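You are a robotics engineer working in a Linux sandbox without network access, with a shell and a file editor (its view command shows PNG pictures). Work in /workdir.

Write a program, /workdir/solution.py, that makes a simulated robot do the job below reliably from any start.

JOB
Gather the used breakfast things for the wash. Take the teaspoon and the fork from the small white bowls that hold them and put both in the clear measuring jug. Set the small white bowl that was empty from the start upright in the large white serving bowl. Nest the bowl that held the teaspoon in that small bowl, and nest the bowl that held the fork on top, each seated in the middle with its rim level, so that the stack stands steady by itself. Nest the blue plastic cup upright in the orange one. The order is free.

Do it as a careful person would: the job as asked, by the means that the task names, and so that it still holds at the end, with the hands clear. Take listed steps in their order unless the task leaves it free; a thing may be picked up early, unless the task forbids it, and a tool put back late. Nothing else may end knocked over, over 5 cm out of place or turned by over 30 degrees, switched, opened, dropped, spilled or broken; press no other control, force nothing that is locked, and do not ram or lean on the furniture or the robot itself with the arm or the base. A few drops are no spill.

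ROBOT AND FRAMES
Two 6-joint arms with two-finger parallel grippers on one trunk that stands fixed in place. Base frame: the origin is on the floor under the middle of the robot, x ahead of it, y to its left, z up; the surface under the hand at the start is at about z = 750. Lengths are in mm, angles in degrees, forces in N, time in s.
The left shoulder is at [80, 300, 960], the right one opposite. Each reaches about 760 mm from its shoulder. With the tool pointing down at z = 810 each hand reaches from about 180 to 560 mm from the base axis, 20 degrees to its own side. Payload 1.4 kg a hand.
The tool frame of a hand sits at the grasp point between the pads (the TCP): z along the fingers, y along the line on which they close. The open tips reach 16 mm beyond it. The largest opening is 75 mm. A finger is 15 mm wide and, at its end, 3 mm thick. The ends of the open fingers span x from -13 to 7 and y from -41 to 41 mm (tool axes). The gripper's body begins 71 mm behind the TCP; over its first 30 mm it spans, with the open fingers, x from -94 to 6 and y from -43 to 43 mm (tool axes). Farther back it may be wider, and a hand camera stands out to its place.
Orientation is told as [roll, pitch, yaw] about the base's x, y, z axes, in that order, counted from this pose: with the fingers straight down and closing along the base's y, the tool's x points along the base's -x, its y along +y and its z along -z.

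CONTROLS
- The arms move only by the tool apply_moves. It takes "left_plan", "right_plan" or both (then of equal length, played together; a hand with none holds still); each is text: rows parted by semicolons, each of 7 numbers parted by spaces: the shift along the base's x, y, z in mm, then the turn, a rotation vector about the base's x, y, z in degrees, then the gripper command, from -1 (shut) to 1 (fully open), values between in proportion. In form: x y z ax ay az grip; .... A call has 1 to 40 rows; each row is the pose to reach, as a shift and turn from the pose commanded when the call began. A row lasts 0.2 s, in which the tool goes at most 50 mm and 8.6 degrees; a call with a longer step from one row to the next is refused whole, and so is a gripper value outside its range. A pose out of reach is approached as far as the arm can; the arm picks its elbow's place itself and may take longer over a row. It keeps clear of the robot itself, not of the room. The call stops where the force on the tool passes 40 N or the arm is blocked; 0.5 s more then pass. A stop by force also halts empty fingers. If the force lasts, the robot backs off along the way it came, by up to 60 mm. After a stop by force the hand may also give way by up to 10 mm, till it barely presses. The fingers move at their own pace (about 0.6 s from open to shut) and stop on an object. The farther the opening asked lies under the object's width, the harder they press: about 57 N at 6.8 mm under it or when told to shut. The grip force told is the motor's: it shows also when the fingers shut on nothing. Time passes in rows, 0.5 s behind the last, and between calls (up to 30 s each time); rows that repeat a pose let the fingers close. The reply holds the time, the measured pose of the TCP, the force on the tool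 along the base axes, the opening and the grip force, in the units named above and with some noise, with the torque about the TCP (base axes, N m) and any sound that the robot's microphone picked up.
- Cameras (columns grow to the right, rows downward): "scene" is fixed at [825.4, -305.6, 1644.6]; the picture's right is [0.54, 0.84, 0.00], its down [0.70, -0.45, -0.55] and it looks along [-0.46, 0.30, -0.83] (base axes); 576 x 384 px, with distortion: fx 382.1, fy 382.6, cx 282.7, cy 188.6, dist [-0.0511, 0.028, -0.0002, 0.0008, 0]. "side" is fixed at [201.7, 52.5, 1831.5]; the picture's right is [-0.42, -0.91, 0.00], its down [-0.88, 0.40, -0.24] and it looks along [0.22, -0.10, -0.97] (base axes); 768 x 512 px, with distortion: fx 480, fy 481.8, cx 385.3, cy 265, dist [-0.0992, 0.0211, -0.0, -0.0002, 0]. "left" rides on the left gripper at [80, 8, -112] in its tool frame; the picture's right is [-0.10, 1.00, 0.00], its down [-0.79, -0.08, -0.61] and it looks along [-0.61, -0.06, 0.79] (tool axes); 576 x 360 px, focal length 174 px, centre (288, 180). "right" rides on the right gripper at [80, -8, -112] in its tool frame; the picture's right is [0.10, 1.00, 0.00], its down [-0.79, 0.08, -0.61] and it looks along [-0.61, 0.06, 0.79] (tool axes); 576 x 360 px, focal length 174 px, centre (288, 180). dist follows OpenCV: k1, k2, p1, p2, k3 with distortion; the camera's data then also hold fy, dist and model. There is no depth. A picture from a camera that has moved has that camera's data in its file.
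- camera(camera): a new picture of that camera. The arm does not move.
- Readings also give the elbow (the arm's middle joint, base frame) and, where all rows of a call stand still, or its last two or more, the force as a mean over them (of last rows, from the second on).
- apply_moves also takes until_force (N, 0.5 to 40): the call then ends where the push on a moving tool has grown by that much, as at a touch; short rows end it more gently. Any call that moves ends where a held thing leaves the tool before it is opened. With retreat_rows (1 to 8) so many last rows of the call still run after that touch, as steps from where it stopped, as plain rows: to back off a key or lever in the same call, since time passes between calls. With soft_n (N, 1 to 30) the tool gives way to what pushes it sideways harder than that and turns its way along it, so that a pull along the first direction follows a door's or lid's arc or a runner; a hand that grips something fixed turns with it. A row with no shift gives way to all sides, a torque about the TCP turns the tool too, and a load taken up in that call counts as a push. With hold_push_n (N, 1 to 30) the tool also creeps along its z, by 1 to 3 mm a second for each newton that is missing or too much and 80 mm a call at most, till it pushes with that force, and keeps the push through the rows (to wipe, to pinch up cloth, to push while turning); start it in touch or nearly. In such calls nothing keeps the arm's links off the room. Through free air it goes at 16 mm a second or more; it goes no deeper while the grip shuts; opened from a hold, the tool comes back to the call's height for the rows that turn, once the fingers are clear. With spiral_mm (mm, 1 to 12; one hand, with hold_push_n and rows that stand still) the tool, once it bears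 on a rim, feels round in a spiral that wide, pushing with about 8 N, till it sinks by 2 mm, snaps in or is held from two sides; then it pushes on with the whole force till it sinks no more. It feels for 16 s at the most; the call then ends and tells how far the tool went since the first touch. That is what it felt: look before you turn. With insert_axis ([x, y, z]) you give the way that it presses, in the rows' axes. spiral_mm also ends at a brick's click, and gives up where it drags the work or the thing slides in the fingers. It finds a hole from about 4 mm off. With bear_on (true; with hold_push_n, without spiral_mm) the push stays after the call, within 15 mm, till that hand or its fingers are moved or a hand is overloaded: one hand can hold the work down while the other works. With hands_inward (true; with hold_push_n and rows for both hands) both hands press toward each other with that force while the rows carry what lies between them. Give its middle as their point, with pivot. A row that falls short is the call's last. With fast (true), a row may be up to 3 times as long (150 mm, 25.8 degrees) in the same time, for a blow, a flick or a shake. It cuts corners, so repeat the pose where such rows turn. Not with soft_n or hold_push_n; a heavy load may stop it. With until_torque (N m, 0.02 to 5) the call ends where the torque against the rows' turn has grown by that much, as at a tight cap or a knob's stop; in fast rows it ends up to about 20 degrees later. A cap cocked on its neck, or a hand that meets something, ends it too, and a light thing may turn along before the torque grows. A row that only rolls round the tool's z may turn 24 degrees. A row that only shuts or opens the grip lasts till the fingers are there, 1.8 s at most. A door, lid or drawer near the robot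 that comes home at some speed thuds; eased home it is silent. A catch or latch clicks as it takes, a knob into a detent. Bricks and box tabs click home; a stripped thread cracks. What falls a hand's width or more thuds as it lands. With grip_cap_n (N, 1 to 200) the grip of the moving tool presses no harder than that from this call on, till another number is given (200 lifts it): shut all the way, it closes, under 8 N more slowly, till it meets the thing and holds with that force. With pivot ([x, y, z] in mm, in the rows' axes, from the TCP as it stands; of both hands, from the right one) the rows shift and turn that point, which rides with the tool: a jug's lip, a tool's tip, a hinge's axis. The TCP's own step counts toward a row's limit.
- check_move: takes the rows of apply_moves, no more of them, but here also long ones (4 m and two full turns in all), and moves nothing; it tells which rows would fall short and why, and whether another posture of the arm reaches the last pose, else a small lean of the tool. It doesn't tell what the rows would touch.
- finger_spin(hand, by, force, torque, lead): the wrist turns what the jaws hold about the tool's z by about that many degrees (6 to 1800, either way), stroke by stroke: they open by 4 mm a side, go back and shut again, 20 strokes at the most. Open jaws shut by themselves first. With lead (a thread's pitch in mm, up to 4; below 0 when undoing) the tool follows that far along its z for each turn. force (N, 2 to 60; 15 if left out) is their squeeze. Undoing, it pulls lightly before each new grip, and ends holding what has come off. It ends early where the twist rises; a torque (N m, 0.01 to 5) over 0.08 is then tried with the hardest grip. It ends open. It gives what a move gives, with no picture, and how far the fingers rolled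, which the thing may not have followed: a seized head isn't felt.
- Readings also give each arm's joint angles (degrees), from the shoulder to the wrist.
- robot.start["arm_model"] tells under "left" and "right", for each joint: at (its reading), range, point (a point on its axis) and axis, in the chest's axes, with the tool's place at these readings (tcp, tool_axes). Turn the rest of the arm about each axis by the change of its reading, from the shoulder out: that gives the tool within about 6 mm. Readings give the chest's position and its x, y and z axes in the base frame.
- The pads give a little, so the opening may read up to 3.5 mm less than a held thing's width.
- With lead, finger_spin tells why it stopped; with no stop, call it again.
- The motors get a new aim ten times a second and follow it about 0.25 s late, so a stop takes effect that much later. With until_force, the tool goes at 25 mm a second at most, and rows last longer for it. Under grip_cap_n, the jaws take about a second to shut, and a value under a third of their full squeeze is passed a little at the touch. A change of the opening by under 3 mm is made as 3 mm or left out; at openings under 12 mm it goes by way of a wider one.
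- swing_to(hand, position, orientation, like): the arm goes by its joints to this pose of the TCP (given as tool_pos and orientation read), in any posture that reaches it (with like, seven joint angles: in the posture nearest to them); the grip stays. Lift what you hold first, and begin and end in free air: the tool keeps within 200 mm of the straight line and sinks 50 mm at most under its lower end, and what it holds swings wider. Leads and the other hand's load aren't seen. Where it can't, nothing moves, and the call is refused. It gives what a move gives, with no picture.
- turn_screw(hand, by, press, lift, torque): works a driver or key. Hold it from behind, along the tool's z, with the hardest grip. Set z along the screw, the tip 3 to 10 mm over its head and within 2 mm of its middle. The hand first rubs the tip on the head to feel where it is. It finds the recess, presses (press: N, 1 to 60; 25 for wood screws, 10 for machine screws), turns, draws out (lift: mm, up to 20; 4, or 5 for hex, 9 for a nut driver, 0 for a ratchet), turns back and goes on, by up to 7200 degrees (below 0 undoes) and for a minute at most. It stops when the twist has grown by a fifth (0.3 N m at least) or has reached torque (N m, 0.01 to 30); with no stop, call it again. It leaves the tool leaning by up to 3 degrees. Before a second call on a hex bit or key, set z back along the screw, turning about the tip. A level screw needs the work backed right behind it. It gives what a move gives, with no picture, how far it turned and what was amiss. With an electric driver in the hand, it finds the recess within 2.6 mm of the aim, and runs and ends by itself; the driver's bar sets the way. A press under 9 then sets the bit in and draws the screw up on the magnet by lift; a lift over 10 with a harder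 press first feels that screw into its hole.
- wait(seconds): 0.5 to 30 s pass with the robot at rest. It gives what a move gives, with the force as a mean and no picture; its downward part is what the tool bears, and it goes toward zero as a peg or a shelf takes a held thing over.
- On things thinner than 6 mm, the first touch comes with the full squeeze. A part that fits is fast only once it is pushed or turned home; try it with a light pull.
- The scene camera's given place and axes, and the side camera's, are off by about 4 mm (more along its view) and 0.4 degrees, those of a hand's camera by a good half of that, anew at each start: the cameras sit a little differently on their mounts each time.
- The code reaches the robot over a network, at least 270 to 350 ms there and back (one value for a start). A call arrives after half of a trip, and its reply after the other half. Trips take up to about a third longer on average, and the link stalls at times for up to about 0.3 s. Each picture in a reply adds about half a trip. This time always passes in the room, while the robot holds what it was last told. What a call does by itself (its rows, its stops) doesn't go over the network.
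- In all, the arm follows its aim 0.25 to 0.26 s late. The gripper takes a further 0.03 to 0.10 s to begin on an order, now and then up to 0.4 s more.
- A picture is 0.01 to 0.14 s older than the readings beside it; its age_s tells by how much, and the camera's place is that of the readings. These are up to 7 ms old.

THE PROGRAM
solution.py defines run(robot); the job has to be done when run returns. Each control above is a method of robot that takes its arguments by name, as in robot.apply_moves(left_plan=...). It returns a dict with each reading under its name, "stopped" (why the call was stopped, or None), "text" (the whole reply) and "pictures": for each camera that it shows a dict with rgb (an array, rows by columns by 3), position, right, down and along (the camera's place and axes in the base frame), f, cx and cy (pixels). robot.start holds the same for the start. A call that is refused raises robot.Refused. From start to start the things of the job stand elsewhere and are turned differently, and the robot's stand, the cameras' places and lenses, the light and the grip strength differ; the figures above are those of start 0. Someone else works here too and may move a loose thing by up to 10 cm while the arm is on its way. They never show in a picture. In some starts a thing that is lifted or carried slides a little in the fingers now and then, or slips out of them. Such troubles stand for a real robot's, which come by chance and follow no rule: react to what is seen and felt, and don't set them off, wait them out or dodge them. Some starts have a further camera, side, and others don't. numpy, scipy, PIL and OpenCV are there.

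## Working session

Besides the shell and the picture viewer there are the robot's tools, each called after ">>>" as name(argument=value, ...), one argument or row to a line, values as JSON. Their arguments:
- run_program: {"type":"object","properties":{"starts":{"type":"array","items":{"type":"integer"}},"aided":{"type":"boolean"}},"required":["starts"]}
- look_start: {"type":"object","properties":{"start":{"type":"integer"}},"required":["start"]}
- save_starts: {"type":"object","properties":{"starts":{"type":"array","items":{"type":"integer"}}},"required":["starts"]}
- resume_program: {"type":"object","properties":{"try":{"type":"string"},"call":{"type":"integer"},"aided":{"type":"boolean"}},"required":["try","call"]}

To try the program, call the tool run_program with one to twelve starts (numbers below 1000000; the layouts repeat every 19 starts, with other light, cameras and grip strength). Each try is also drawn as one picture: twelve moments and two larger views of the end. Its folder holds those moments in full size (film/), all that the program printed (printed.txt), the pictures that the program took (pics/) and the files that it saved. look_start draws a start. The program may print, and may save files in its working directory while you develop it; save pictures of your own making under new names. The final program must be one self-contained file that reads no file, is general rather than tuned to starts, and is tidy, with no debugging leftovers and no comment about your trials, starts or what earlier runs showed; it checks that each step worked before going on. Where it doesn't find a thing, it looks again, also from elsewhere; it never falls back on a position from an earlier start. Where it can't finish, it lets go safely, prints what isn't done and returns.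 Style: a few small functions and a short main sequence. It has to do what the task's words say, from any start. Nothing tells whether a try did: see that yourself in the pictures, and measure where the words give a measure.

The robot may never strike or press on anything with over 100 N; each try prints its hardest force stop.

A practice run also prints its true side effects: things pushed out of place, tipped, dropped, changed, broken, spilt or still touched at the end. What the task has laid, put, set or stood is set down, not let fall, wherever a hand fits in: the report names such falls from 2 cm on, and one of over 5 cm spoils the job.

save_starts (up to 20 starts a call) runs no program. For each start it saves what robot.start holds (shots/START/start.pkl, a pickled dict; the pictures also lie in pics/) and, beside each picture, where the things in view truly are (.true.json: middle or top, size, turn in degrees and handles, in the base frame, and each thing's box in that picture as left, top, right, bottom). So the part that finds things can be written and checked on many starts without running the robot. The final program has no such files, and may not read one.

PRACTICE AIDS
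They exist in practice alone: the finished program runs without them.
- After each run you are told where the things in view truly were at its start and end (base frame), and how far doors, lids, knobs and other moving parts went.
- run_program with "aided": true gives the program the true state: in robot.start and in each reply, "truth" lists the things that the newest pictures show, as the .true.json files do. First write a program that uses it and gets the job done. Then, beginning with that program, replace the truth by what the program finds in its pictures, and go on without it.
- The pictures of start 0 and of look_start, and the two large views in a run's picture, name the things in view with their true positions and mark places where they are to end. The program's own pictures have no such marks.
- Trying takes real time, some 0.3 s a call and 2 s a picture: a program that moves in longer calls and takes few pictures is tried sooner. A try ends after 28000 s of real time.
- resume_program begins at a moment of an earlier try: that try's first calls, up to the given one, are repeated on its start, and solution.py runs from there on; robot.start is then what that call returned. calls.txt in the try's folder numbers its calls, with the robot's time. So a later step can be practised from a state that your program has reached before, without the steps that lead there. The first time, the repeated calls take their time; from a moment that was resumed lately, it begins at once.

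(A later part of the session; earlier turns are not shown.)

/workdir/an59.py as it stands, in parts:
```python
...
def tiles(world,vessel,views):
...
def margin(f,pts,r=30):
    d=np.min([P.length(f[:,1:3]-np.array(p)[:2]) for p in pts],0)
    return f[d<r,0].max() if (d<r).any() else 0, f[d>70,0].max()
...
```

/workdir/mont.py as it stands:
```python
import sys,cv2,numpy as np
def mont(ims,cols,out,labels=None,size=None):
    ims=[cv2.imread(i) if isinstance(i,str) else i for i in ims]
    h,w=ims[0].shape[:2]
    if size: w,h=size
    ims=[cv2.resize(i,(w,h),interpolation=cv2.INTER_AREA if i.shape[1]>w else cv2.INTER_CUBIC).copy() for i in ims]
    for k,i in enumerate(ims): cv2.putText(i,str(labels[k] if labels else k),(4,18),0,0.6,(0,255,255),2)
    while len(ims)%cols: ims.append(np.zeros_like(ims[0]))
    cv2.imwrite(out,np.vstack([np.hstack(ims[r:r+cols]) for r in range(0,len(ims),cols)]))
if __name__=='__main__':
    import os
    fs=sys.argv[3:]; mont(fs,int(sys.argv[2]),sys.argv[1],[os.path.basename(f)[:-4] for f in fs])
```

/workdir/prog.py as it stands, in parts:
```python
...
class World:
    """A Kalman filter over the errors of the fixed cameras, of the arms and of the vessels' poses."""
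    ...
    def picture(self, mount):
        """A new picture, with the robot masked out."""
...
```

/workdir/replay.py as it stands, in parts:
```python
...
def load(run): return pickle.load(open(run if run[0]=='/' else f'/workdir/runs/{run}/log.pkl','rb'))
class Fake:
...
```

```bash
cd /workdir; sed -n 420,850p prog.py
```

```text
        awkward = np.abs(swing) / 20 - lean / 4 + np.abs(side) / 5 + np.interp(height, [16, 25, 54, 75], [0, 12, 115, 150])
        return centres, axes, np.outer(jug.height + 31 - height, UP) - 0.3 * tips, awkward

    def stages(self, top):
        return top * np.array([0.9, 0.6, 0.3, 0.13, 0])

    def seated(self, jug):
        return self.inside is jug


# Pictures

class View:
    def __init__(self, mount, picture):
        self.mount = mount
        self.place, self.axes = self.given = (
            np.array(picture["position"], float),
            Rotation.from_matrix(np.array([picture[key] for key in ("right", "down", "along")]).T).as_matrix())
        self.focal = np.array([picture["f"], picture.get("fy", picture["f"])])
        self.middle, self.dist = np.array([picture["cx"], picture["cy"]]) - 0.5, picture.get("dist", np.zeros(5))
        self.rgb = cv2.GaussianBlur(np.asarray(picture["rgb"], np.float32), (0, 0), 0.7)
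        self.clear = np.pad(np.ones(np.subtract(self.rgb.shape[:2], 4), np.float32), 2)
        self.blurred, self.fit, self.good = {}, {}, True

    def project(self, points):
        x, y, z = np.moveaxis((points - self.place) @ self.axes, -1, 0)
        z = np.maximum(z, np.hypot(x, y) / 3 + 1)
        x, y = x / z, y / z
        k1, k2, p1, p2, k3 = self.dist
        r2 = np.minimum(x * x + y * y, 1.5)
        gain = 1 + r2 * (k1 + r2 * (k2 + r2 * k3))
        bent = [x * gain + 2 * p1 * x * y + p2 * (r2 + 2 * x * x), y * gain + 2 * p2 * x * y + p1 * (r2 + 2 * y * y)]
        return np.stack(bent, -1) * self.focal + self.middle

    def colours(self, pixels, blur):
        """Logarithms of red, green and blue, so that differences don't depend on the light."""
        if blur not in self.blurred:
            self.blurred[blur] = cv2.GaussianBlur(np.log(self.rgb + 10), (0, 0), blur / 2.5)
        return sample(self.blurred[blur], pixels)

    def along(self, pixels, directions, blur):
        """Near 1 where a clear edge runs in that direction, near -1 where one crosses it."""
        if -blur not in self.blurred:
            down, right = np.gradient(np.log(self.rgb + 10), axis=(0, 1))
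            field = np.stack([right ** 2 - down ** 2, 2 * right * down], -1).sum(2) / ((right ** 2 + down ** 2).sum(2, keepdims=True) + 0.01)
            self.blurred[-blur] = cv2.GaussianBlur(field, (0, 0), blur)
        x, y = np.moveaxis(unit(directions), -1, 0)
        return (sample(self.blurred[-blur], pixels) * np.stack([y * y - x * x, -2 * x * y], -1)).sum(-1)

    def share(self, vessels):
        """How much of these vessels' outlines lay on edges in the last fit."""
        on, seen = sum((self.fit.get(vessel, 0) for vessel in vessels), np.array([0.01, 0.02]))
        return on / seen

    def cover(self, points):
        """The pixels that a convex body covers."""
        image = np.zeros_like(self.clear)
        if ((points - self.place) @ self.axes[:, 2]).min() > 5:
            cv2.fillConvexPoly(image, cv2.convexHull(np.int32(self.project(points) + 0.5)), 1)
        return image


def traced(views, vessel):
    """How much of a vessel's outline lay on edges in these views."""
    on, seen = sum((view.fit.get(vessel, 0) for view in views), np.array([0.01, 0.01]))
    return on / seen


def sample(image, pixels):
    flat = np.float32(pixels).reshape(-1, pixels.shape[-2], 2)
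    return cv2.remap(image, flat, None, cv2.INTER_LINEAR).reshape(pixels.shape[:-1] + image.shape[2:])


def outward(pixels):
    """Outward normals of a closed curve."""
    normals = unit((np.roll(pixels, -1, 0) - np.roll(pixels, 1, 0)) @ [[0, -1], [1, 0]])
    return normals * np.sign((normals * (pixels - pixels.mean(0))).sum())


def outline(view, vessel, count):
    """Points where the view's rays graze the vessel, and the picture's outward normals there."""
    mesh = vessel.surface()
    hull = cv2.convexHull(np.float32(view.project(mesh)), returnPoints=False)[:, 0]
    corners = mesh[np.r_[hull, hull[0]]]
    run = np.r_[0, length(np.diff(corners, axis=0)).cumsum()]
    points = resample(corners, run, np.linspace(0, run[-1], count, endpoint=False))
    return points, outward(view.project(points))


def contrast(colour, inner, outer):
    """From 0 to 1: how well the colours on both sides of an outline suit a vessel of that colour."""
    red, green, blue = np.moveaxis(inner, -1, 0)
    paler, step = blue - outer[..., 2], length(inner - outer)
    if colour == "white":
        return ramp(np.maximum(paler, -0.7 * paler), 0.03, 0.5) * ramp(blue - red, -0.7, -0.4) * ramp(blue, 3.4, 3.9)
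    if colour == "blue":
        return ramp(step, 0.1, 0.7) * ramp(blue - red, -0.2, 0.1)
    if colour == "orange":
        return ramp(step, 0.1, 0.5) * ramp(red - green, 0.4, 0.6)
    return ramp(paler, 0.02, 0.2) * ramp(blue - red, -0.1, -0.25)


def likeness(view, vessel, mask, blur, twists):
    """How much of a vessel's outline and rim matches the picture, and how much is in sight, for each shift and turn."""
    points, normals = outline(view, vessel, 40)
    points = np.vstack([points, vessel.surface(24)[24:48]])
    pixels = view.project(points + twists[:, None, :3] + np.cross(twists[:, None, 3:], points - vessel.centre))
    border, rim = pixels[:, :40], pixels[:, 40:]
    colours = contrast(vessel.colour, *(view.colours(border + side * blur * normals, blur) for side in (-1, 1)))
    lines = [view.along(curve, np.roll(curve, 1, 1) - np.roll(curve, -1, 1), blur / 2.8) for curve in (border, rim)]
    seen = sample(mask, np.hstack([border, pixels]))
    return np.array([(np.hstack([colours, *lines]) * seen).mean(1), seen.mean(1)])


def utensil_likeness(view, utensil, mask, blur, centres, axes):
    """How much of a utensil's outline lies along edges that end with it, and how much is in sight, for each pose."""
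    starts, ends = (view.project(placed(points, centres, axes)) for points in utensil.strokes)
    seen = sample(mask, (starts + ends) / 2) * ramp(length(ends - starts), 0, 4)
    along = view.along((starts + ends) / 2, ends - starts, blur)
    along = np.where(utensil.worth > 0, along, np.maximum(along, 0))
    return np.array([(along * seen) @ utensil.worth, seen @ np.maximum(utensil.worth, 0)]) / len(utensil.worth)


def edges(view, vessel, mask, reach):
    """Points of the outline and the near rim, their pixels' gain per mm, and how far off the picture's edges lie."""
    points, normals = outline(view, vessel, 120)
    rim = vessel.surface()[72:144]
    near = ((view.project(points) - view.project(rim)[:, None]) * normals).sum(2).min(1) > 2 * reach + 1
    points, normals = np.vstack([points, rim[near]]), np.vstack([normals, outward(view.project(rim))[near]])
    pixels, steps = view.project(points), np.arange(-reach - 0.5, reach + 0.6, 0.5)
    gain = apply(np.stack([view.project(points + d) - pixels for d in 0.1 * np.eye(3)], 1) * 10, normals)
    probes = pixels[:, None] + steps[:, None] * normals[:, None]
    change = np.gradient(sample(view.rgb, probes), axis=1) * (sample(mask, probes) > 0.99)[..., None]
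    pale = vessel.colour in ("white", "clear")
    strength = np.abs(change[..., 2]) if pale else length(change) / 1.5
    favour = np.where(pale & (change[..., 2] > 0), 0.55, 1) * (1 - 0.4 * (steps / reach) ** 2)
    best = (np.minimum(strength, 6 + strength / 10) * favour)[:, 1:-1].argmax(1) + 1
    a, b, c = (strength[np.arange(len(best)), best + k] for k in (-1, 0, 1))
    offsets = steps[best] + np.clip(0.25 * (a - c) / np.minimum(a - 2 * b + c, -1e-3), -0.5, 0.5)
    seen = sample(mask, pixels[None])[0] > 0.99
    return points[seen], gain[seen], np.where(b > (0.8 if vessel.colour == "clear" else 1.5), offsets, 1000)[seen]


def search(score, trials, spread, blurs):
    """Keeps the best trials and breeds new ones ever closer round them. Returns the best one and its score."""
    for blur in blurs:
        scores = np.concatenate([score(trials[first:first + 1000], blur) for first in range(0, len(trials), 1000)])
        best = trials[np.argsort(-scores)[:len(trials) // 30]]
        trials = np.vstack([best, best.repeat(29, 0) + RANDOM.normal(size=(29 * len(best), len(spread))) @ spread * blur / blurs[0]])
    return best[0], scores.max()


def robust_step(rows, offsets, reach, information, pull):
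    """A least-squares step that explains the offsets but for outliers; and the information that it rests on."""
    step = np.zeros(rows.shape[1])
    for _ in range(6):
        weight = 1 / (1 + ((offsets - rows @ step) / (reach / 2.5)) ** 2) ** 2 / reach ** 2
        total = rows.T @ (weight[:, None] * rows) + information
        step = np.linalg.solve(total, rows.T @ (weight * offsets) + information @ pull)
    return step, total


# What is known of the scene

class World:
    """A Kalman filter over the errors of the fixed cameras, of the arms and of the vessels' poses."""

    def __init__(self, robot):
        self.robot = robot
        self.arms = [Arm(robot, name) for name in ("left", "right")]
        self.stands = [Stand(name, picture) for name, picture in robot.start["pictures"].items() if name in ("scene", "side")]
        self.serving = Vessel("serving bowl", "white", SERVING_BOWL)
        self.bowls = [Vessel("small bowl", "white", BOWL) for _ in range(3)]
        self.blue, self.orange = Vessel("blue cup", "blue", CUP, 44), Vessel("orange cup", "orange", CUP)
        self.jug, self.glass = Vessel("jug", "clear", JUG), Vessel("glass", "clear", GLASS)
        self.vessels = [self.serving, *self.bowls, self.blue, self.orange, self.jug]
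        self.cutlery = [Utensil("teaspoon", TEASPOON), Utensil("fork", FORK)]
        doubts = {stand: np.diag([5, 5, 7, 0.008, 0.008, 0.008]) ** 2 for stand in self.stands}
        doubts.update({arm: arm.doubt([1, 2.5, 2.5, 2.5, 1.5, 3], 5) for arm in self.arms})
        doubts.update({vessel: np.diag(ON_TABLE ** 2) for vessel in self.vessels})
        ends = np.cumsum([len(doubt) for doubt in doubts.values()])
        self.slot = {part: slice(end - len(doubts[part]), end) for part, end in zip(doubts, ends)}
        self.cov = block_diag(*doubts.values())

    def standing(self):
        return [vessel for vessel in self.vessels if not vessel.lost and not vessel.arm]

    def lay(self, thing, centre, axes, doubt, arm=None):
        thing.lay(centre, axes, arm)
        if thing in self.slot:
            slot = self.slot[thing]
            self.cov[slot], self.cov[:, slot] = 0, 0
            self.cov[slot, slot] = np.diag(doubt ** 2)

    def state(self):
        return np.concatenate([part.error for part in self.slot])

    def adopt(self, state, views):
        for part, slot in self.slot.items():
            part.error = state[slot]
        for thing in self.vessels + self.cutlery:
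            thing.follow()
        for view in views:
            view.place, view.axes = view.mount.correct(*view.given)

    def motion(self, view, vessel):
        """How each part of the state shifts and turns a vessel, as seen from the view."""
        rows = np.zeros((len(self.cov), 6))
        for part, sign in ((vessel, 1), (vessel.arm, 1), (view.mount, -1)):
            if part:
                rows[self.slot[part]] += sign * part.twists(vessel.centre)
        return rows

    def picture(self, mount):
        """A new picture, with the robot masked out."""
        view = View(mount, self.robot.camera(camera=mount.name)["pictures"][mount.name])
        view.place, view.axes = mount.correct(*view.given)
        for arm in self.arms:
            place, axes, pivots, _ = arm.forward(arm.q, arm.error)
            bodies = [placed(part + np.sign(part - part.mean(0)) * (2 if arm is mount else 8), place, axes) for part in arm.parts(arm.opening)[:4]]
            bodies += [np.vstack([end + box(*[(-35, 35)] * 3) for end in link]) for link in zip(pivots[1:], pivots[2:]) if arm is not mount]
            for body in bodies:
                view.clear *= 1 - view.cover(body)
        return view

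    def masks(self, view):
        """For each vessel, the pixels where no other one hides it."""
        def remoteness(vessel):
            return 0 if vessel.arm else remoteness(vessel.inside) - 0.1 if vessel.inside else length(vessel.centre - view.place)
        free, masks = view.clear, {}
        for vessel in sorted((v for v in self.vessels if not v.lost), key=remoteness):
            masks[vessel] = free
            for container in vessel.containers():
                masks[vessel] = masks[vessel] * (1 - view.cover(container.surface()) + view.cover(container.surface()[:144]))
            free = free if vessel.colour == "clear" else free - masks[vessel] * view.cover(vessel.surface())
        return masks

    def unexplained(self, view, thing):
        """The pixels whose edges are not those of another known thing."""
        mask = view.clear.copy()
        for vessel in self.standing():
            if thing not in [vessel, *vessel.containers()]:
                rings = np.int32(view.project(vessel.surface()) + 0.5).reshape(-1, 72, 2)
                curves = [cv2.convexHull(rings.reshape(-1, 2)), *rings[[0, -1] if vessel.colour == "clear" else [0]]]
                cv2.polylines(mask, curves, True, 0, int(2 + 6 * view.focal[0] / length(vessel.centre - view.place)))
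        for other in self.cutlery:
            if other is not thing and not other.lost:
                mask *= 1 - view.cover(placed(other.margin, other.centre, other.axes))
        return mask

    def refine(self, views, state, prior):
        """Fits a state to the pictures' edges. Returns how many lie on the outlines, the state and its covariance."""
        information = np.linalg.inv(self.cov)
        self.adopt(state, views)
        masks = [self.masks(view) for view in views]
        for reach in (5, 3.5, 2.5, 1.5, 1.5):
            rows, offsets = [np.zeros((0, len(state)))], [np.zeros(0)]
            for view, mask in zip(views, masks):
                for vessel in mask:
                    points, gain, offset = edges(view, vessel, mask[vessel], reach)
                    rows.append(np.hstack([gain, np.cross(points - vessel.centre, gain)]) @ self.motion(view, vessel).T)
                    offsets.append(offset)
                    view.fit[vessel] = np.array([(np.abs(offset) < 0.8).sum(), len(offset)]) / 120
            step, total = robust_step(np.vstack(rows), np.concatenate(offsets), reach, information, prior - state)
            state = state + step
            self.adopt(state, views)
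        return sum(fit[0] for view in views for fit in view.fit.values()), state, np.linalg.inv(total)

    def seek(self, views, part, vessels):
        """The state with one part's error changed, within its doubt, so that these vessels match the pictures best."""
        state, slot = self.state(), self.slot[part]
        spread = np.linalg.cholesky(self.cov[slot, slot]).T
        pairs = [(view, v, mask, spread @ self.motion(view, v)[slot]) for view in views for v, mask in self.masks(view).items() if v in vessels]

        def score(trials, blur):
            return sum(likeness(view, v, mask, blur, trials @ twists)[0] for view, v, mask, twists in pairs) - 0.002 * length(trials) ** 2
        state[slot] += search(score, 1.4 * RANDOM.normal(size=(900, len(spread))), 0.5 * np.eye(len(spread)), (9, 6, 4, 2.5))[0] @ spread
        return state

    def age(self):
        """Lets the doubts grow, the more the farther an arm has moved."""
        for arm in self.arms:
            far, arm.seen_at = min(1, np.abs(arm.q - arm.seen_at).max() / 0.7), arm.q
            self.cov[self.slot[arm], self.slot[arm]] += arm.doubt(np.full(6, 0.2 + 0.4 * far), 0.7 + 2 * far)
        for vessel in self.vessels:
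            doubt = ANYHOW / 3 if vessel.arm else ANYHOW / 6 if vessel.inside else ON_TABLE / 7
            self.cov[self.slot[vessel], self.slot[vessel]] += np.diag(doubt ** 2)

    def align(self, views):
        """Corrects the state by the pictures that match it."""
        self.age()
        prior, landmarks = self.state(), [v for v in self.standing() if v.colour != "clear"]
        best = self.refine(views, prior, prior)
        for vessel in self.vessels:
            if vessel.arm and traced(views, vessel) < 0.65:
                self.cov[(self.slot[vessel],) * 2] += vessel.slides().T @ vessel.slides()
        searches = [([view], view.mount, landmarks) for view in views if view.share(landmarks) < 0.8]
        searches += [(views, v, [v]) for v in self.vessels if not v.lost and np.diag(self.cov)[self.slot[v]][3] > 3e-4]
        for arguments in searches:
            best = max(best, self.refine(views, self.seek(*arguments), prior), key=lambda result: result[0])
            self.adopt(best[1], views)
        self.refine(views, best[1], prior)
        for view in views:
            view.good = view.share(landmarks) > 0.45
        self.cov = self.refine([view for view in views if view.good], best[1], prior)[2]
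        self.adopt(self.state(), views)
        return views

    def look(self, *mounts):
        return self.align([self.picture(mount) for mount in mounts])

    def in_reach(self, points):
        return np.min([length(points - arm.pivots[0]) for arm in self.arms], 0) < 770

    def room_for(self, vessel, centres):
        """Which of these places on the table are within reach and not taken by another vessel."""
        free = self.in_reach(centres)
        for other in self.standing():
            if other is not vessel and not other.inside:
                free &= length(centres[:, :2] - other.centre[:2]) > vessel.radii[-1] + other.radii[0]
        return free

    def shows(self, views, vessel):
        """Whether the pictures show a vessel on the table where it is thought to be, and nowhere near more clearly."""
        shifts = np.vstack([np.zeros(6), SHIFTS[self.room_for(vessel, vessel.centre + SHIFTS[:, :3])]])
        matched, seen = sum(likeness(view, vessel, self.masks(view)[vessel], 2.5, shifts) for view in views)
        shares = matched / (np.maximum(seen, seen[0]) + 0.01)
        trace("shows", vessel.name, shares[0], seen[0], shares.max() / shares[0])
        return seen[0] < 0.25 or shares[0] > max(0.2, shares.max() / (1.25 + 0.6 / len(views)))

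    def ground(self, points):
        """The height of what lies under these points: the table or a vessel's inside."""
        near = [v for v in self.standing() if length(points[..., :2] - v.centre[:2]).min() < v.radii[1]]
        return np.max([0 * points[..., 2] + TABLE] + [vessel.ground(points) for vessel in near], 0)

    def gaps(self, points, ignore=None):
        """How near each set of points comes to each known thing."""
        things = self.standing() + [t for t in [*self.cutlery, self.glass] if not t.lost and not t.arm and t is not ignore]
        return np.array([thing.distance(points).min(-1) for thing in things] or [np.full(points.shape[:-2], np.inf)])


def find_vessel(world, vessel, views):
    """Searches the table, square by square, for a lost vessel. Returns how well the best pose matches, and that pose."""
    stand_in, found = Vessel(vessel.name, vessel.colour, np.c_[vessel.depths, vessel.radii]), []
    masks = [world.unexplained(view, vessel) for view in views]
    for tile in TILES:
        stand_in.lay(tile + (TABLE + vessel.height) * UP, np.eye(3))
        shifts = SHIFTS[world.room_for(vessel, stand_in.centre + SHIFTS[:, :3])]
        if len(shifts):
            matched, seen = sum(likeness(view, stand_in, mask, 2.5, shifts) for view, mask in zip(views, masks))
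            shares = matched / (seen + 0.2 * len(views))
            found.append((shares.max(), stand_in.centre + shifts[shares.argmax(), :3], np.eye(3)))
    return max(found, key=lambda result: result[0])


def lying(world, utensil, trials):
    """Poses at rest on the table or on the vessels. A trial is x, y, heading, and a small extra height and pitch."""
    spine = resample(utensil.spine, utensil.spine[:, 0], np.linspace(*utensil.spine[[0, -1], 0], 60)) - utensil.middle
    middles, pitch = trials[:, :3] * [1, 1, 0], np.zeros(len(trials))
    for _ in range(4):
        points = placed(spine, middles, about(UP, trials[:, 2]) @ about(Y, pitch))
        handle, head = (world.ground(points) - points[..., 2]).reshape(-1, 2, 30).max(2).T
        pitch = pitch + np.degrees((handle - head) / np.ptp(spine[:, 0]))
    axes = about(UP, trials[:, 2]) @ about(Y, pitch + trials[:, 4])
    return middles + np.outer((handle + head) / 2 + 1 + trials[:, 3], UP) - axes @ utensil.middle, axes


def leaning(world, utensil, trials):
    """Poses in the jug, head down, against the wall. A trial is the tip's x and y, heading, extra height and roll."""
    tips = trials[:, :2] - world.jug.centre[:2]
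    tips = np.c_[tips / np.maximum(1, length(tips) / 42)[:, None], 9 - world.jug.height + 2 * trials[:, 3]]
    heading = about(UP, trials[:, 2])
    along, across = (tips[:, None] @ heading)[:, 0, :2].T
    room = along + np.sqrt(53 ** 2 - across ** 2)
    lean = np.maximum(np.arctan2(room + 3, -tips[:, 2]), np.arcsin(room / np.ptp(utensil.spine[:, 0])))
    axes = heading @ about(Y, 90 - np.degrees(lean)) @ about(X, 36 * trials[:, 4])
    return world.jug.centre + tips - axes @ (utensil.spine[-1] * [1, 1, 0.3]), axes


def dangling(world, utensil, trials):
    """Poses between the pads. A trial is the slide along and across the handle, the swing, a shift aside and a roll."""
    place, axes = utensil.arm.pose()
    swing = about(axes[:, 1], trials[:, 2])
    centres = place + apply(swing, utensil.centre - place + apply(utensil.axes, trials[:, [0, 3, 1]] * [0.5, 0.4, 0.3]))
    return centres, swing @ utensil.axes @ about(X, 4 * trials[:, 4])


def find_utensil(world, utensil, views, poses, near, spread, count=1800, ruled_out=()):
    """Searches round a place and heading for a utensil. Returns how well the best pose matches, and that pose."""
    masks = [world.unexplained(view, utensil) for view in views]

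    def score(trials, blur):
        pose = poses(world, utensil, trials)
        matched, seen = sum(utensil_likeness(view, utensil, mask, blur, *pose) for view, mask in zip(views, masks))
        spine = placed(utensil.spine[::2], *pose)
        against = sum(ramp(sample(pixels, view.project(spine)).mean(1), 0.3, 1) for view, pixels in ruled_out)
        strayed = length(trials[:, :3] - near) * (not utensil.lost)
        return matched / (seen + 0.15 * len(views)) - 0.2 * against - 0.0007 * length(trials[:, 3:]) ** 2 - 0.002 * strayed
    trials = np.r_[near, 0, 0] + RANDOM.uniform(-1, 1, (count, 5)) * np.r_[spread, 0, 0] * RANDOM.choice([0.2, 1, 1], (count, 1))
    best, share = search(score, trials, np.diag([4, 4, 3, 2, 2]), (3, 2.5, 2, 1.5, 1, 0.7, 0.7))
    return share, *(part[0] for part in poses(world, utensil, best[None]))


# Moving

def travel(world, arm, place, axes):
    """Goes to a pose by the way that keeps the hand and its load clear of the things."""
    start, start_axes = arm.pose()
    points = arm.skin(arm.opening)
    if arm.load:
        points = np.vstack([points, (arm.load.surface(12) - start) @ start_axes])
    share = np.linspace(0, 1, 25)[1:, None]
    seeds = arm.q + share * (arm.solve(place, axes, arm.error, arm.zero)[0] - arm.q)
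    detours = box([0, -50, -100, -160], [0], [0, 40, 80, 130])
    paths = start + share * (place - start) + np.minimum(1, 4 * np.minimum(share, 1 - share)) * detours[:, None]
    postures, miss = arm.solve(paths, arm.forward(seeds, arm.error)[1], arm.error, seeds)
    swept = placed(points, *arm.forward(postures[:, 1:-2], arm.error)[:2])
    gap = np.minimum(world.gaps(swept).min(0), swept[..., 2].min(-1) - TABLE - 70)
    wanted = 15 + 30 * np.minimum(1, 5 * np.minimum(share, 1 - share))[1:-2, 0]
    cost = np.maximum(wanted - gap, 0).max(1) + miss.max(1) + length(detours) / 25
    trace("travel", detours[cost.argmin()], gap[cost.argmin()].min(), miss[cost.argmin()].max())
    arm.aim = arm.q + arm.lag + arm.sag()
    arm.follow(postures[cost.argmin()])


def park(world, arm):
    """Takes the hand up and aside, from where its camera overlooks the table."""
    side = np.sign(arm.pivots[0, 1])
    place = np.array([280, 350 * side, 1060])
    if length(arm.pose()[0] - place) > 40:
        travel(world, arm, place, about(UP, -25 * side) @ about(Y, -28) @ TOOL_DOWN)
```

```bash
cd /workdir; sed -n 850,1260p prog.py
```

```text
        travel(world, arm, place, about(UP, -25 * side) @ about(Y, -28) @ TOOL_DOWN)


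def withdraw(world):
    employ(world, None)
    return True


def employ(world, arm):
    for other in world.arms:
        if other is not arm:
            park(world, other)


def look_closely(world, point, swing=0):
    """A picture of that place from the nearer hand: as near and as steep as it gets while it stays above all things."""
    arm = min((arm for arm in world.arms if not arm.load), key=lambda arm: length(point - arm.pivots[0]))
    tilt, distance = grid(np.arange(5, 61, 5), np.arange(220, 421, 20))
    axes = about(UP, np.degrees(np.arctan2(*(point - arm.pivots[0])[1::-1])) + swing) @ about(Y, -tilt) @ TOOL_DOWN
    places = np.r_[point[:2], TABLE + 60] + apply(axes, np.outer(distance, [0.21, 0, -0.98]) - HAND_CAMERA)
    lowest = placed(arm.skin(arm.opening), places, axes)[..., 2].min(1)
    best = (distance / 8 + tilt / 3 + np.maximum(ABOVE_ALL - lowest, 0) + 2 * np.maximum(8 - arm.slack(places, axes), 0)).argmin()
    trace("closely", tilt[best], distance[best])
    employ(world, arm)
    travel(world, arm, places[best], axes[best])
    return world.look(arm)[0]


def look_twice(world, point):
    return [look_closely(world, point, swing) for swing in (-20, 20)]


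# Finding

def locate_vessel(world, vessel, views):
    """Finds a vessel on the table. A place counts if it still matches best after a close look at it."""
    vessel.lost = True
    for spot in LOOKOUTS:
        share, centre, axes = find_vessel(world, vessel, views)
        trace("found", vessel.name, share, centre, axes[:, 2], vessel.centre)
        if share < LEAST_SHARE[vessel.colour]:
            vessel.lost = True
        elif not vessel.lost and length(centre - vessel.centre) < 15:
            return
        else:
            for inner in world.vessels + world.cutlery:
                if vessel in inner.containers():
                    world.lay(inner, inner.centre + centre - vessel.centre, inner.axes, ANYHOW)
            world.lay(vessel, centre, axes, ON_TABLE)
        views = [*views, look_closely(world, spot if vessel.lost else centre)]
    vessel.lost = True


def locate_fallen(world, vessel, target):
    """Looks for a vessel that is not on the table in the one that it was carried to, where it may sit askew."""
    vessel.inside = target
    vessel.lay(target.centre + vessel.seat * UP, np.eye(3))
    for _ in range(3):
        world.lay(vessel, vessel.centre, vessel.axes, 2.5 * ANYHOW)
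        views = world.look(*world.stands, *world.arms)
        trace("fallen", traced(views, vessel), vessel.centre - target.centre, vessel.axes[:, 2])
        if traced(views, vessel) > 0.6 and (vessel.centre - target.centre)[2] > vessel.seat - 8:
            return
    vessel.inside, vessel.lost = None, True


def find_lying(world, utensil, views, *where):
    """Like find_utensil, for a utensil at rest with either face up."""
    found = find_utensil(world, utensil, views, lying, *where)
    utensil.turn_over()
    over = find_utensil(world, utensil, views, lying, *where)
    trace("faces", utensil.name, *found[:2], *over[:2])
    if over[0] > found[0] + 0.02:
        return over
    utensil.turn_over()
    return found


def locate_in_jug(world, utensil):
    jug, views = world.jug, []
    for swings in ((-20, 20), (45, 0, -45)):
        views += [look_closely(world, jug.centre, swing) for swing in swings]
        share, centre, axes = find_utensil(world, utensil, views, leaning, [*jug.centre[:2], 0], [42, 42, 180], 6000)
        trace("in jug", utensil.name, share, centre)
        if share > 0.19:
            utensil.lay(centre, axes)
            utensil.inside = jug
            return


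def rule_out(world, view):
    """The pixels that show no fallen utensil: those with a colour, and those that a fixed camera saw like this before."""
    red, _, blue = np.moveaxis(np.log(view.rgb + 10), -1, 0)
    pixels = ramp(red - blue, 0.4, 0.7)
    if view.mount in world.stands:
        same = length(cv2.GaussianBlur(np.log((view.rgb + 50) / (view.mount.first_rgb + 50)), (0, 0), 1)) < 0.08
        pixels = np.maximum(pixels, same) * np.prod([1 - view.cover(vessel.surface()) for vessel in world.standing()], 0)
    return view, cv2.erode(np.float32(pixels * view.clear), np.ones((3, 3)))


def locate_utensil(world, utensil, views):
    """Looks for a utensil in the jug if it was last over it, then on the table and in the bowls, ever farther off."""
    last, overview = utensil.midpoint(), [view for view in views if view.mount in world.stands]
    if length((last - world.jug.centre)[:2]) < 80:
        locate_in_jug(world, utensil)
    for spot in [last, *sorted(TILES, key=lambda tile: length((tile - last)[:2]))[:4]]:
        if not utensil.lost:
            return
        for spread, count in (([140, 140, 180], 18000), ([30, 30, 180], 4000)):
            close = look_twice(world, spot)
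            ruled_out = [rule_out(world, view) for view in overview + close]
            share, centre, axes = find_lying(world, utensil, close, [*spot[:2], 0], spread, count, ruled_out)
            spot = centre + axes @ utensil.middle
        if share > 0.3 and world.in_reach(centre):
            utensil.lay(centre, axes)
            utensil.inside = next((v for v in world.bowls if length((spot - v.centre)[:2]) < v.radii[0]), None)


def track_utensil(world, utensil, views):
    """Follows a utensil that lies near where it is thought to be. It is lost if the last view doesn't show it there."""
    near = [*utensil.midpoint()[:2], np.degrees(np.arctan2(*utensil.axes[1::-1, 0]))]
    share, centre, axes = find_utensil(world, utensil, views, lying, near, [30, 30, 25])
    matched, seen = utensil_likeness(views[-1], utensil, world.unexplained(views[-1], utensil), 0.7, centre[None], axes[None])[:, 0]
    trace("track", utensil.name, share, matched / (seen + 0.15), centre, centre - utensil.centre, np.degrees(np.arcsin(axes[2, 0])))
    utensil.lost = matched / (seen + 0.15) < 0.22
    if not utensil.lost:
        utensil.lay(centre, axes)


def track_swing(world, utensil, views):
    """Notes it when a held utensil has clearly swung between the pads. The holding hand's picture counts threefold."""
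    views = views + 2 * [view for view in views if view.mount is utensil.arm]
    share, centre, axes = find_utensil(world, utensil, views, dangling, [0, 0, 0], [15, 15, 50])
    swing = np.degrees(length(axes[:, 0] - utensil.axes[:, 0]))
    trace("swing", utensil.name, share, swing)
    if share > LEAST_SHARE["steel"] and swing > 11:
        utensil.lay(centre, axes, utensil.arm)


def review(world):
    """Looks over the whole table and finds every vessel that stands on it."""
    withdraw(world)
    if not world.standing():
        views = [world.picture(stand) for stand in world.stands]
        for view in views:
            view.mount.first_rgb = view.rgb
        for vessel in [world.serving, *world.bowls]:
            world.lay(vessel, *find_vessel(world, vessel, views)[1:], ON_TABLE)
    views = world.look(*world.stands, *world.arms)
    for vessel in world.vessels:
        if not vessel.arm and not vessel.inside and (vessel.lost or not world.shows(views, vessel)):
            locate_vessel(world, vessel, views)
    return views


def survey(world):
    """Finds all things, and orders the bowls: the empty one, the teaspoon's, the fork's."""
    share, centre, axes = find_vessel(world, world.glass, review(world))
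    world.glass.lay(centre, axes)
    world.glass.lost, found = share < LEAST_SHARE["clear"], {}
    trace("glass", share, centre)
    for bowl in sorted(world.bowls, key=lambda bowl: -bowl.centre[1]):
        views = look_twice(world, bowl.centre)
        if bowl.lost or not all(world.shows([view], bowl) for view in views):
            raise Trouble("a small bowl is not where it was")
        for utensil in world.cutlery:
            found[utensil, bowl] = find_utensil(world, utensil, views, lying, [*bowl.centre[:2], 0], [15, 15, 180], 3000)
            trace("cutlery", utensil.name, *found[utensil, bowl][:2])
    world.bowls = max(permutations(world.bowls), key=lambda order: sum(found[pair][0] for pair in zip(world.cutlery, order[1:])))
    for utensil, bowl in zip(world.cutlery, world.bowls[1:]):
        utensil.lay(*found[utensil, bowl][1:])
        utensil.inside, utensil.lost = bowl, found[utensil, bowl][0] < LEAST_SHARE["steel"]
    for bowl, name, seat in zip(world.bowls, ("empty bowl", "teaspoon's bowl", "fork's bowl"), (-24, 25, 25)):
        bowl.name, bowl.seat = name, seat
    return True


# Taking and putting

def tool_pose(hold, centre, axes):
    return centre + apply(axes, hold[0]), axes @ hold[1]


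def way_out(axes):
    """The way between the pads that leads up."""
    return unit(UP - axes[..., 2, 1, None] * axes[..., 1])


def rate(world, arm, thing, places, axes, ways, opening):
    """How easily and how freely the hand gets to these poses along these ways."""
    slack = np.minimum(arm.slack(places, axes), arm.slack(places + ways, axes))
    score, near = np.minimum(slack, 16) + 2 * np.minimum(slack - 3, 0) - 300, slack > -12
    points = placed(arm.skin(opening), places[near], axes[near])
    points = np.concatenate([points + rise * unit(ways[near])[:, None] for rise in (0, 35)], 1)
    gaps = world.gaps(points, thing)
    crowding = (np.maximum(16 - gaps, 0) + 1.5 * np.maximum(4.5 - gaps, 0) ** 3).sum(0)
    over_clutter = (points[..., 2] - TABLE - 80 * ramp(length(points[..., :2] - places[near][:, None, :2]), 50, 130)).min(1)
    in_table = np.maximum(TABLE - 12 - points[..., 2].min(1), 0)
    score[near] += 300 - crowding - np.interp(over_clutter, [-80, -6, 30], [110, 12, 0]) - 20 * in_table
    return score


def rate_seats(world, arm, thing, target, holds):
    offsets, seat_axes, ways, awkward = thing.seats(target, arm)
    places, axes = tool_pose(holds, target.centre + offsets, seat_axes)
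    for other in world.cutlery:
        if other.inside is target and other is not thing and isinstance(thing, Utensil):
            swept = placed(thing.spine, target.centre + offsets + np.multiply.outer([0, 0.2, 0.4, 0.6], ways), seat_axes)
            awkward = awkward + 2 * np.maximum(12 - other.distance(swept).min((0, 2)), 0)
    return rate(world, arm, thing, places, axes, ways + 0 * places, thing.open_to_leave) - awkward


def choose_grip(world, thing, target):
    """The arm, the hold and the side that do best both for taking a thing and for leaving it in the target."""
    (sides, side_awkward), options, best = thing.sides(), [], (-260,)
    for *hold, awkward in zip(*thing.grips()):
        places, axes = tool_pose(hold, thing.centre, thing.axes @ sides)
        for arm in world.arms:
            scores = rate(world, arm, thing, places, axes, 80 * way_out(axes), thing.open_to_take) - side_awkward
            options.append((scores.max() - awkward, arm, hold, sides[scores.argmax()]))
    for score, arm, hold, side in sorted(options, key=lambda option: -option[0]):
        if score > -120 and score + 20 > best[0]:
            best = max(best, (score + rate_seats(world, arm, thing, target, hold).max(), arm, hold, side), key=lambda option: option[0])
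    if len(best) == 1:
        raise Trouble(f"the {thing.name} is out of reach")
    trace("grip", best[1].name, best[0], best[2][0], np.degrees(np.arcsin(best[2][1][0, 2])))
    return best[1:]


def approach(world, arm, thing, hold, side):
    """Brings the open fingers round a thing by stages, following it with the hand's camera."""
    planned, axes = tool_pose(hold, thing.centre, thing.axes @ side)
    vessel = thing if isinstance(thing, Vessel) else thing.inside
    arm.grip, way, views = thing.open_to_take, way_out(axes), []
    travel(world, arm, planned + 80 * way, axes)
    for gap in (45, 18, 0, 0, 0):
        views += world.look(arm)
        if isinstance(thing, Utensil) and views[-1].good:
            track_utensil(world, thing, [view for view in views if view.good] + views[-1:])
        place, axes = tool_pose(hold, thing.centre, thing.axes @ side)
        if thing.lost or length(place - planned) > 25 or vessel and not world.shows(views[-1:], vessel):
            raise Trouble(f"the {thing.name} is not where it was")
        if isinstance(thing, Utensil):
            tips = place + 16 * axes[:, 2]
            place[2] += max(0, world.ground(tips) - 3 - tips[2])
        if length(arm.pose()[0] - place) < 3.5:
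            break
        arm.line(place + gap * way, axes)
        trace("to", gap, arm.pose()[0] - place - gap * way)
        if length(arm.pose()[0] - place - gap * way) > 14:
            raise Trouble(f"the hand does not get to the {thing.name}")
    trace("at", arm.pose()[0] - place)


def lift(world, arm, thing, hold):
    """Shuts the fingers and lifts the thing. A vessel that slides in them is set down again."""
    arm.jaws(0)
    place, axes = arm.pose()
    world.lay(thing, place - axes @ hold[1].T @ hold[0], axes @ hold[1].T, ANYHOW, arm)
    thing.inside, thing.taken_from, thing.home = None, thing.inside, (thing.centre, thing.axes)
    arm.line(place + 45 * UP)
    if isinstance(thing, Vessel):
        match = traced(world.look(arm, *world.stands), thing)
        slid, swung = (thing.hold()[0] - hold[0])[2], np.degrees(length(thing.axes[:, 2] - thing.home[1][:, 2]))
        trace("lifted", match, thing.hold()[0] - hold[0], swung)
        if match < 0.4 or slid > 8 or swung > 13:
            put_back(world, thing)
            raise Trouble(f"the {thing.name} slid in the fingers")
    arm.line(arm.pose()[0] + 40 * UP)


def take(world, thing, target):
    arm, hold, side = choose_grip(world, thing, target)
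    employ(world, arm)
    approach(world, arm, thing, hold, side)
    lift(world, arm, thing, hold)


def lower(world, thing, goal, top):
    """Takes a held thing down by stages, looking and correcting at each. Tells whether it got low enough to be let go."""
    arm = thing.arm
    for gap in thing.stages(top):
        for _ in range(3):
            arm.line(*goal(gap), pace=0.35)
            match = traced(world.look(arm, *world.stands), thing)
            miss = arm.pose()[0] - goal(gap)[0]
            trace("off", gap, miss, np.degrees(thing.axes[:2, 2]), match)
            if gap < 5 and gap + miss[2] < thing.highest_release - 3:
                break
            if gap > 5 and length(miss[:2]) < thing.leeway + gap / 25 and miss[2] < 14 and match > 0.4:
                break
        if miss[2] > 14 or match < 0.4:
            break
    return gap + miss[2] < thing.highest_release


def put(world, thing, target):
    arm = thing.arm
    offsets, seat_axes, ways, _ = thing.seats(target, arm)
    scores = rate_seats(world, arm, thing, target, thing.hold()) - 2 * length(turn_between(thing.axes, seat_axes))
    best = scores.argmax()
    trace("seat", best, scores[best])
    if scores[best] < -280:
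        put_back(world, thing)
        raise Trouble(f"the {target.name} is out of reach")

    def goal(gap):
        return tool_pose(thing.hold(), target.centre + offsets[best] + gap * ways[best] / ways[best, 2], seat_axes[best])
    employ(world, arm)
    travel(world, arm, *goal(ways[best, 2]))
    views = world.look(*world.stands, *world.arms)
    if not world.shows(views, [target, *target.containers()][-1]):
        raise Trouble(f"the {target.name} is not where it was")
    if isinstance(thing, Utensil):
        track_swing(world, thing, views)
    thing.inside = target
    if not lower(world, thing, goal, ways[best, 2]):
        raise Trouble(f"the {thing.name} does not go down into the {target.name}")
    let_go(world, thing)
    if isinstance(thing, Vessel):
        world.look(arm, *world.stands)
        trace("end", thing.centre - target.centre, np.degrees(thing.axes[:2, 2]))


def put_back(world, thing):
    """Sets a thing down where it was taken."""
    if thing.arm:
        place, axes = tool_pose(thing.hold(), *thing.home)
        if length(thing.arm.pose()[0] - place) > 60:
            travel(world, thing.arm, place + 80 * UP, axes)
        for gap in (15, 0):
            thing.arm.line(place + gap * UP, axes, pace=0.35)
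        thing.inside = thing.taken_from
        let_go(world, thing)
    return True


def let_go(world, thing):
    arm = thing.arm
    arm.unload()
    world.lay(thing, thing.centre, thing.axes, ANYHOW)
    thing.lost = isinstance(thing, Utensil)
    arm.jaws(thing.open_to_leave)
    place, axes = arm.pose()
    arm.line(place + 35 * way_out(axes))
    arm.line(arm.pose()[0] + 55 * UP)


def back_off(world):
    """Lifts the hands, and what they hold, clear of all things."""
    for arm in world.arms:
        with suppress(Trouble, world.robot.Refused):
            arm.grip = arm.grip if arm.load else max(arm.grip, 20)
            place, axes = arm.pose()
            lowest = arm.load.surface()[:, 2].min() if arm.load else place[2] - 20
            if arm.load:
                arm.load.inside = None
            if lowest < TABLE + 160:
                arm.line(place + 35 * (UP if arm.load else way_out(axes)))
                arm.line(arm.pose()[0] + (TABLE + 160 - lowest - 20) * UP)


def bring(world, thing, target):
    """Tells whether a thing is seen to be well in place in the target, and takes it there if it is not."""
    views = review(world)
    if thing.lost and isinstance(thing, Utensil):
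        locate_utensil(world, thing, views)
    elif thing.lost and not target.lost:
        locate_fallen(world, thing, target)
    for part in (thing, target):
        if part.lost:
            raise Trouble(f"the {part.name} is not to be seen")
    trace("state", thing.name, thing.centre - target.centre, np.degrees(thing.axes[:2, 2]))
    if thing.inside is target and thing.seated(target):
        return True
    if not thing.arm:
        take(world, thing, target)
    put(world, thing, target)


def persist(world, step, *things):
    """Repeats a step till it reports success. After a trouble the hands back off first."""
    for _ in range(6):
        try:
            if step(world, *things):
                return True
        except (Trouble, world.robot.Refused) as trouble:
            trace("TROUBLE", trouble)
            back_off(world)
    return False


def run(robot):
    world = World(robot)
    if not persist(world, survey):
        print("Nothing is done: the small bowls were not found.")
        return
    (teaspoon, fork), (empty, second, third) = world.cutlery, world.bowls
    todo = {fork: world.jug, teaspoon: world.jug, empty: world.serving, second: empty, third: second, world.blue: world.orange}
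    for thing, target in 2 * list(todo.items()):
        if thing in todo and target not in todo and thing not in (fork.inside, teaspoon.inside):
            trace("STEP", thing.name)
            if persist(world, bring, thing, target):
                del todo[thing]
            persist(world, put_back, thing)
    persist(world, withdraw)
    for thing, target in todo.items():
        print(f"Not done: the {thing.name} into the {target.name}.")
```

```bash
cd /workdir; cat an59.py; cat lg.sh; cat lc.sh; cat replay.py; ls runs | tail -20
```

```text
# first search on logged parked pictures
import replay as R, prog as P, numpy as np, glob, sys, cv2, pickle
from multiprocessing import Pool
def setup(d,side):
    L=R.load(d); it=L['items'][0]
    if side and not L['side']: return None
    L['side']=side; w=P.World(R.Fake(L))
    for a,(q,o,seen) in zip(w.arms,it['before']['arms']): a.q,a.opening=q,o
    w.robot.pics={v['cam']:dict(v['pic'],rgb=cv2.imdecode(v['pic']['rgb'],1)) for v in it['views']}
    truth={(t['name'],tuple(t['centre'])) for i in L['items'][:6] for v in i['views'] for t in v['truth']}|{(t['name'],tuple(t['centre'])) for t in L['start']['truth'] if 'centre' in t}
    return w,truth
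def tiles(world,vessel,views):
    stand_in, found = P.Vessel(vessel.name, vessel.colour, np.c_[vessel.depths, vessel.radii]), []
    masks = [world.unexplained(view, vessel) for view in views]
    for tile in P.TILES:
        stand_in.lay(tile + (P.TABLE + vessel.height) * P.UP, np.eye(3))
        shifts = P.SHIFTS[world.room_for(vessel, stand_in.centre + P.SHIFTS[:, :3])]
        if len(shifts):
            matched, seen = sum(P.likeness(view, stand_in, mask, 2.5, shifts) for view, mask in zip(views, masks))
            found.append(np.c_[matched / (seen + 0.2 * len(views)), stand_in.centre + shifts[:, :3]])
    return np.vstack(found)
def margin(f,pts,r=30):
    d=np.min([P.length(f[:,1:3]-np.array(p)[:2]) for p in pts],0)
    return f[d<r,0].max() if (d<r).any() else 0, f[d>70,0].max()
def job(d):
    w,truth=setup(d,False); out={}
    T=lambda n:[c for m,c in truth if m==n]
    views=[w.picture(s) for s in w.stands]
    out['serv1']=margin(tiles(w,w.serving,views),T('serving bowl'))
    f=tiles(w,w.bowls[0],views); out['bowl1']=(min(margin(f,[c])[0] for c in T('cereal bowl')),margin(f,T('cereal bowl'))[1])
    for b in w.bowls: w.lay(b,*P.find_vessel(w,b,views)[1:],P.ON_TABLE)
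    views=w.look(*w.stands,*w.arms); out['good']=[round(v.share(w.bowls),2) for v in views]
    out['serv3']=margin(tiles(w,w.serving,views),T('serving bowl'))
    return d,out
if __name__=='__main__':
    ds={}
    for d in sorted(glob.glob('runs/0[23]*_start*/log.pkl')):
        if int(d[5:8])>=21: ds[int(d.split('start')[1].split('/')[0])]=d.split('/')[1]
    res=Pool(2).map(job,list(ds.values())); pickle.dump(res,open('an59.pkl','wb')); print(len(res))
    for k in ('serv1','bowl1','serv3'):
        print(k,[(d.split('start')[1],round(float(o[k][0]),2),round(float(o[k][1]),2)) for d,o in sorted(res,key=lambda r:r[1][k][0]-r[1][k][1])[:8]])
    print([(d.split('start')[1],o['good']) for d,o in sorted(res,key=lambda r:min(r[1]['good']))[:6]])
# lg.sh RUN from to [width]
f=runs/$1/dbg.txt; [ -f $f ] || f=/tmp/mock_start$1/dbg.txt
awk -v a=$2 -v b=$3 '($1+0>=a && $1+0<=b) || $1!~/^[0-9]/' $f | grep -v "${5:-settle\| shows \|travel}" | sed 's/  */ /g; s/\[ /[/g; s/ \]/]/g' | cut -c1-${4:-150}
# lc.sh RUN from to [maxchars] [extra exclude]: compact log
./lg.sh $1 $2 $3 170 "settle\| shows \|travel\|closely\|state\|STEP\|look sc\|moving${5:+\|$5}" | sed 's/ d \[[^]]*\]//; s/ s[ci] [0-9.]*//g; s/look \([a-z]\)[a-z]* \[[^]]*\]/\1/; s/ teaspoon / /; s/track fork/track/; s/\(off [0-9.-]* \[[^]]*\]\) \[.*/\1/; s/\([0-9][0-9][0-9]\)\.[0-9]*/\1/g; s/  */ /g; s/TROUBLE the/!!/' | grep -v "^[0-9]* [lr] o [0-9.]* [0-9.]*$" | tr '\n' ';' | cut -c1-${4:-1800}; echo
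# offline helpers on logged runs (020 on)
import pickle,cv2,numpy as np,prog as P
from mont import mont
np.set_printoptions(precision=1,suppress=True,linewidth=220,legacy='1.25')
def load(run): return pickle.load(open(run if run[0]=='/' else f'/workdir/runs/{run}/log.pkl','rb'))
class Fake:
    def __init__(s,L):
        s.start=dict(L['start']); s.start['pictures']={k:v for k,v in s.start['pictures'].items() if L['side'] or k!='side'}; s.pics={}
    def camera(s,camera): return {'pictures':s.pics}
def world(L,it,when='after'):
    w=P.World(Fake(L)); S=it[when]; T=w.vessels+w.cutlery; w.cov=S['cov'].astype(float)
    for a,(q,o,seen) in zip(w.arms,S['arms']): a.q,a.opening,a.seen_at=q,o,seen
    for t,(laid,arm,inside,seat,lost) in zip(T,S['things']):
        t.laid,t.arm,t.inside,t.lost=laid,None if arm is None else w.arms[arm],None if inside is None else T[inside],lost
        if t.arm: t.arm.load=t
        if seat is not None: t.seat=seat
    w.adopt(S['state'].copy(),[]); views=[]
    for v in it['views']:
        w.robot.pics={v['cam']:dict(v['pic'],rgb=cv2.imdecode(v['pic']['rgb'],1))}
        views.append(w.picture(next(m for m in w.stands+w.arms if m.name==v['cam'])))
    return w,views
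def draw(w,v,k=2,mask=False):
    im=np.uint8(np.clip(v.rgb[...,::-1],0,255))
    if mask: im[v.clear<.5]//=2
    im=cv2.resize(im,None,fx=k,fy=k,interpolation=cv2.INTER_CUBIC)
    for t in w.vessels+w.cutlery:
        if t.lost: continue
        pts=t.surface() if t in w.cutlery else np.vstack([t.surface(24)[:24],P.outline(v,t,24)[0]])
        for p in (v.project(pts)+.5)*k-.5:
            if abs(p).max()<4000: cv2.circle(im,tuple(np.int32(p.round())),2,(255,0,255) if t in w.vessels else (0,0,255) if t.name=='fork' else (0,255,0),-1)
    return im
if __name__=='__main__':
    # replay.py RUN out cols call[:cam] ...
    import sys
    L=load(sys.argv[1]); ims=[]; lab=[]
    for c in sys.argv[4:]:
        n,_,cam=c.partition(':'); it=min(L['items'],key=lambda it:abs(it['call']-int(n))); w,views=world(L,it)
        for v in views:
            if v.mount.name.startswith(cam) and (cam or v is views[0]): ims.append(draw(w,v)); lab.append(f"{it['call']} {v.mount.name}")
    cols=int(sys.argv[3]); W=min(1000,1500//cols); mont(ims,cols,sys.argv[2],lab,(W,W*360//576))
031_start75
031_start76
032_start77
032_start78
032_start79
032_start80
032_start81
032_start82
033_start79
033_start81
033_start83
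033_start84
033_start85
033_start86
034_start87
034_start88
034_start89
034_start90
034_start91
034_start92
```

```bash
cd /workdir; cat > an60.py <<'EOF'
# seeding with start + parked fixed pictures
import replay as R, prog as P, numpy as np, glob, sys, cv2, pickle
from multiprocessing import Pool
from an59 import tiles, margin
def job(d):
    L=R.load(d); it=L['items'][0]; L['side']=False; w=P.World(R.Fake(L))
    w.robot.pics=L['start']['pictures']; v0=[w.picture(s) for s in w.stands]
    for a,(q,o,seen) in zip(w.arms,it['before']['arms']): a.q,a.opening=q,o
    w.robot.pics={v['cam']:dict(v['pic'],rgb=cv2.imdecode(v['pic']['rgb'],1)) for v in it['views']}
    v1=[w.picture(s) for s in w.stands]
    truth={(t['name'],tuple(t['centre'])) for i in L['items'][:3] for v in i['views'] for t in v['truth']}|{(t['name'],tuple(t['centre'])) for t in L['start']['truth'] if 'centre' in t}
    T=lambda n:[c for m,c in truth if m==n]; out={}
    for k,views in (('p',v1),('sp',v0+v1)):
        out['serv'+k]=margin(tiles(w,w.serving,views),T('serving bowl'))
        f=tiles(w,w.bowls[0],views); out['bowl'+k]=(min(margin(f,[c])[0] for c in T('cereal bowl')),margin(f,T('cereal bowl'))[1])
    return d,out
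if __name__=='__main__':
    ds={}
    for d in sorted(glob.glob('runs/0[23]*_start*/log.pkl')):
        if int(d[5:8])>=21: ds[int(d.split('start')[1].split('/')[0])]=d.split('/')[1]
    res=Pool(2).map(job,list(ds.values())); print(len(res))
    for k in ('servp','servsp','bowlp','bowlsp'):
        print(k,[(d.split('start')[1],round(float(o[k][0]),2),round(float(o[k][1]),2)) for d,o in sorted(res,key=lambda r:r[1][k][0]-r[1][k][1])[:8]])
EOF
time OMP_NUM_THREADS=1 python3 an60.py
```

```text
77
servp [('89', 0.05, 0.39), ('43', 0.64, 0.31), ('57', 0.64, 0.29), ('76', 0.76, 0.41), ('9', 0.65, 0.28), ('13', 0.67, 0.29), ('70', 0.66, 0.28), ('65', 0.66, 0.28)]
servsp [('89', 0.52, 0.4), ('76', 0.75, 0.4), ('43', 0.64, 0.29), ('57', 0.65, 0.29), ('9', 0.65, 0.28), ('13', 0.66, 0.29), ('70', 0.66, 0.28), ('48', 0.66, 0.28)]
bowlp [('89', 0.0, 0.33), ('79', 0.45, 0.35), ('57', 0.5, 0.38), ('10', 0.48, 0.29), ('88', 0.49, 0.3), ('23', 0.57, 0.34), ('76', 0.65, 0.42), ('77', 0.5, 0.27)]
bowlsp [('57', 0.41, 0.38), ('79', 0.43, 0.3), ('10', 0.46, 0.29), ('76', 0.6, 0.42), ('77', 0.44, 0.26), ('88', 0.45, 0.25), ('20', 0.47, 0.27), ('69', 0.44, 0.23)]
real	2m10.709s
user	3m58.216s
sys	0m14.568s
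```

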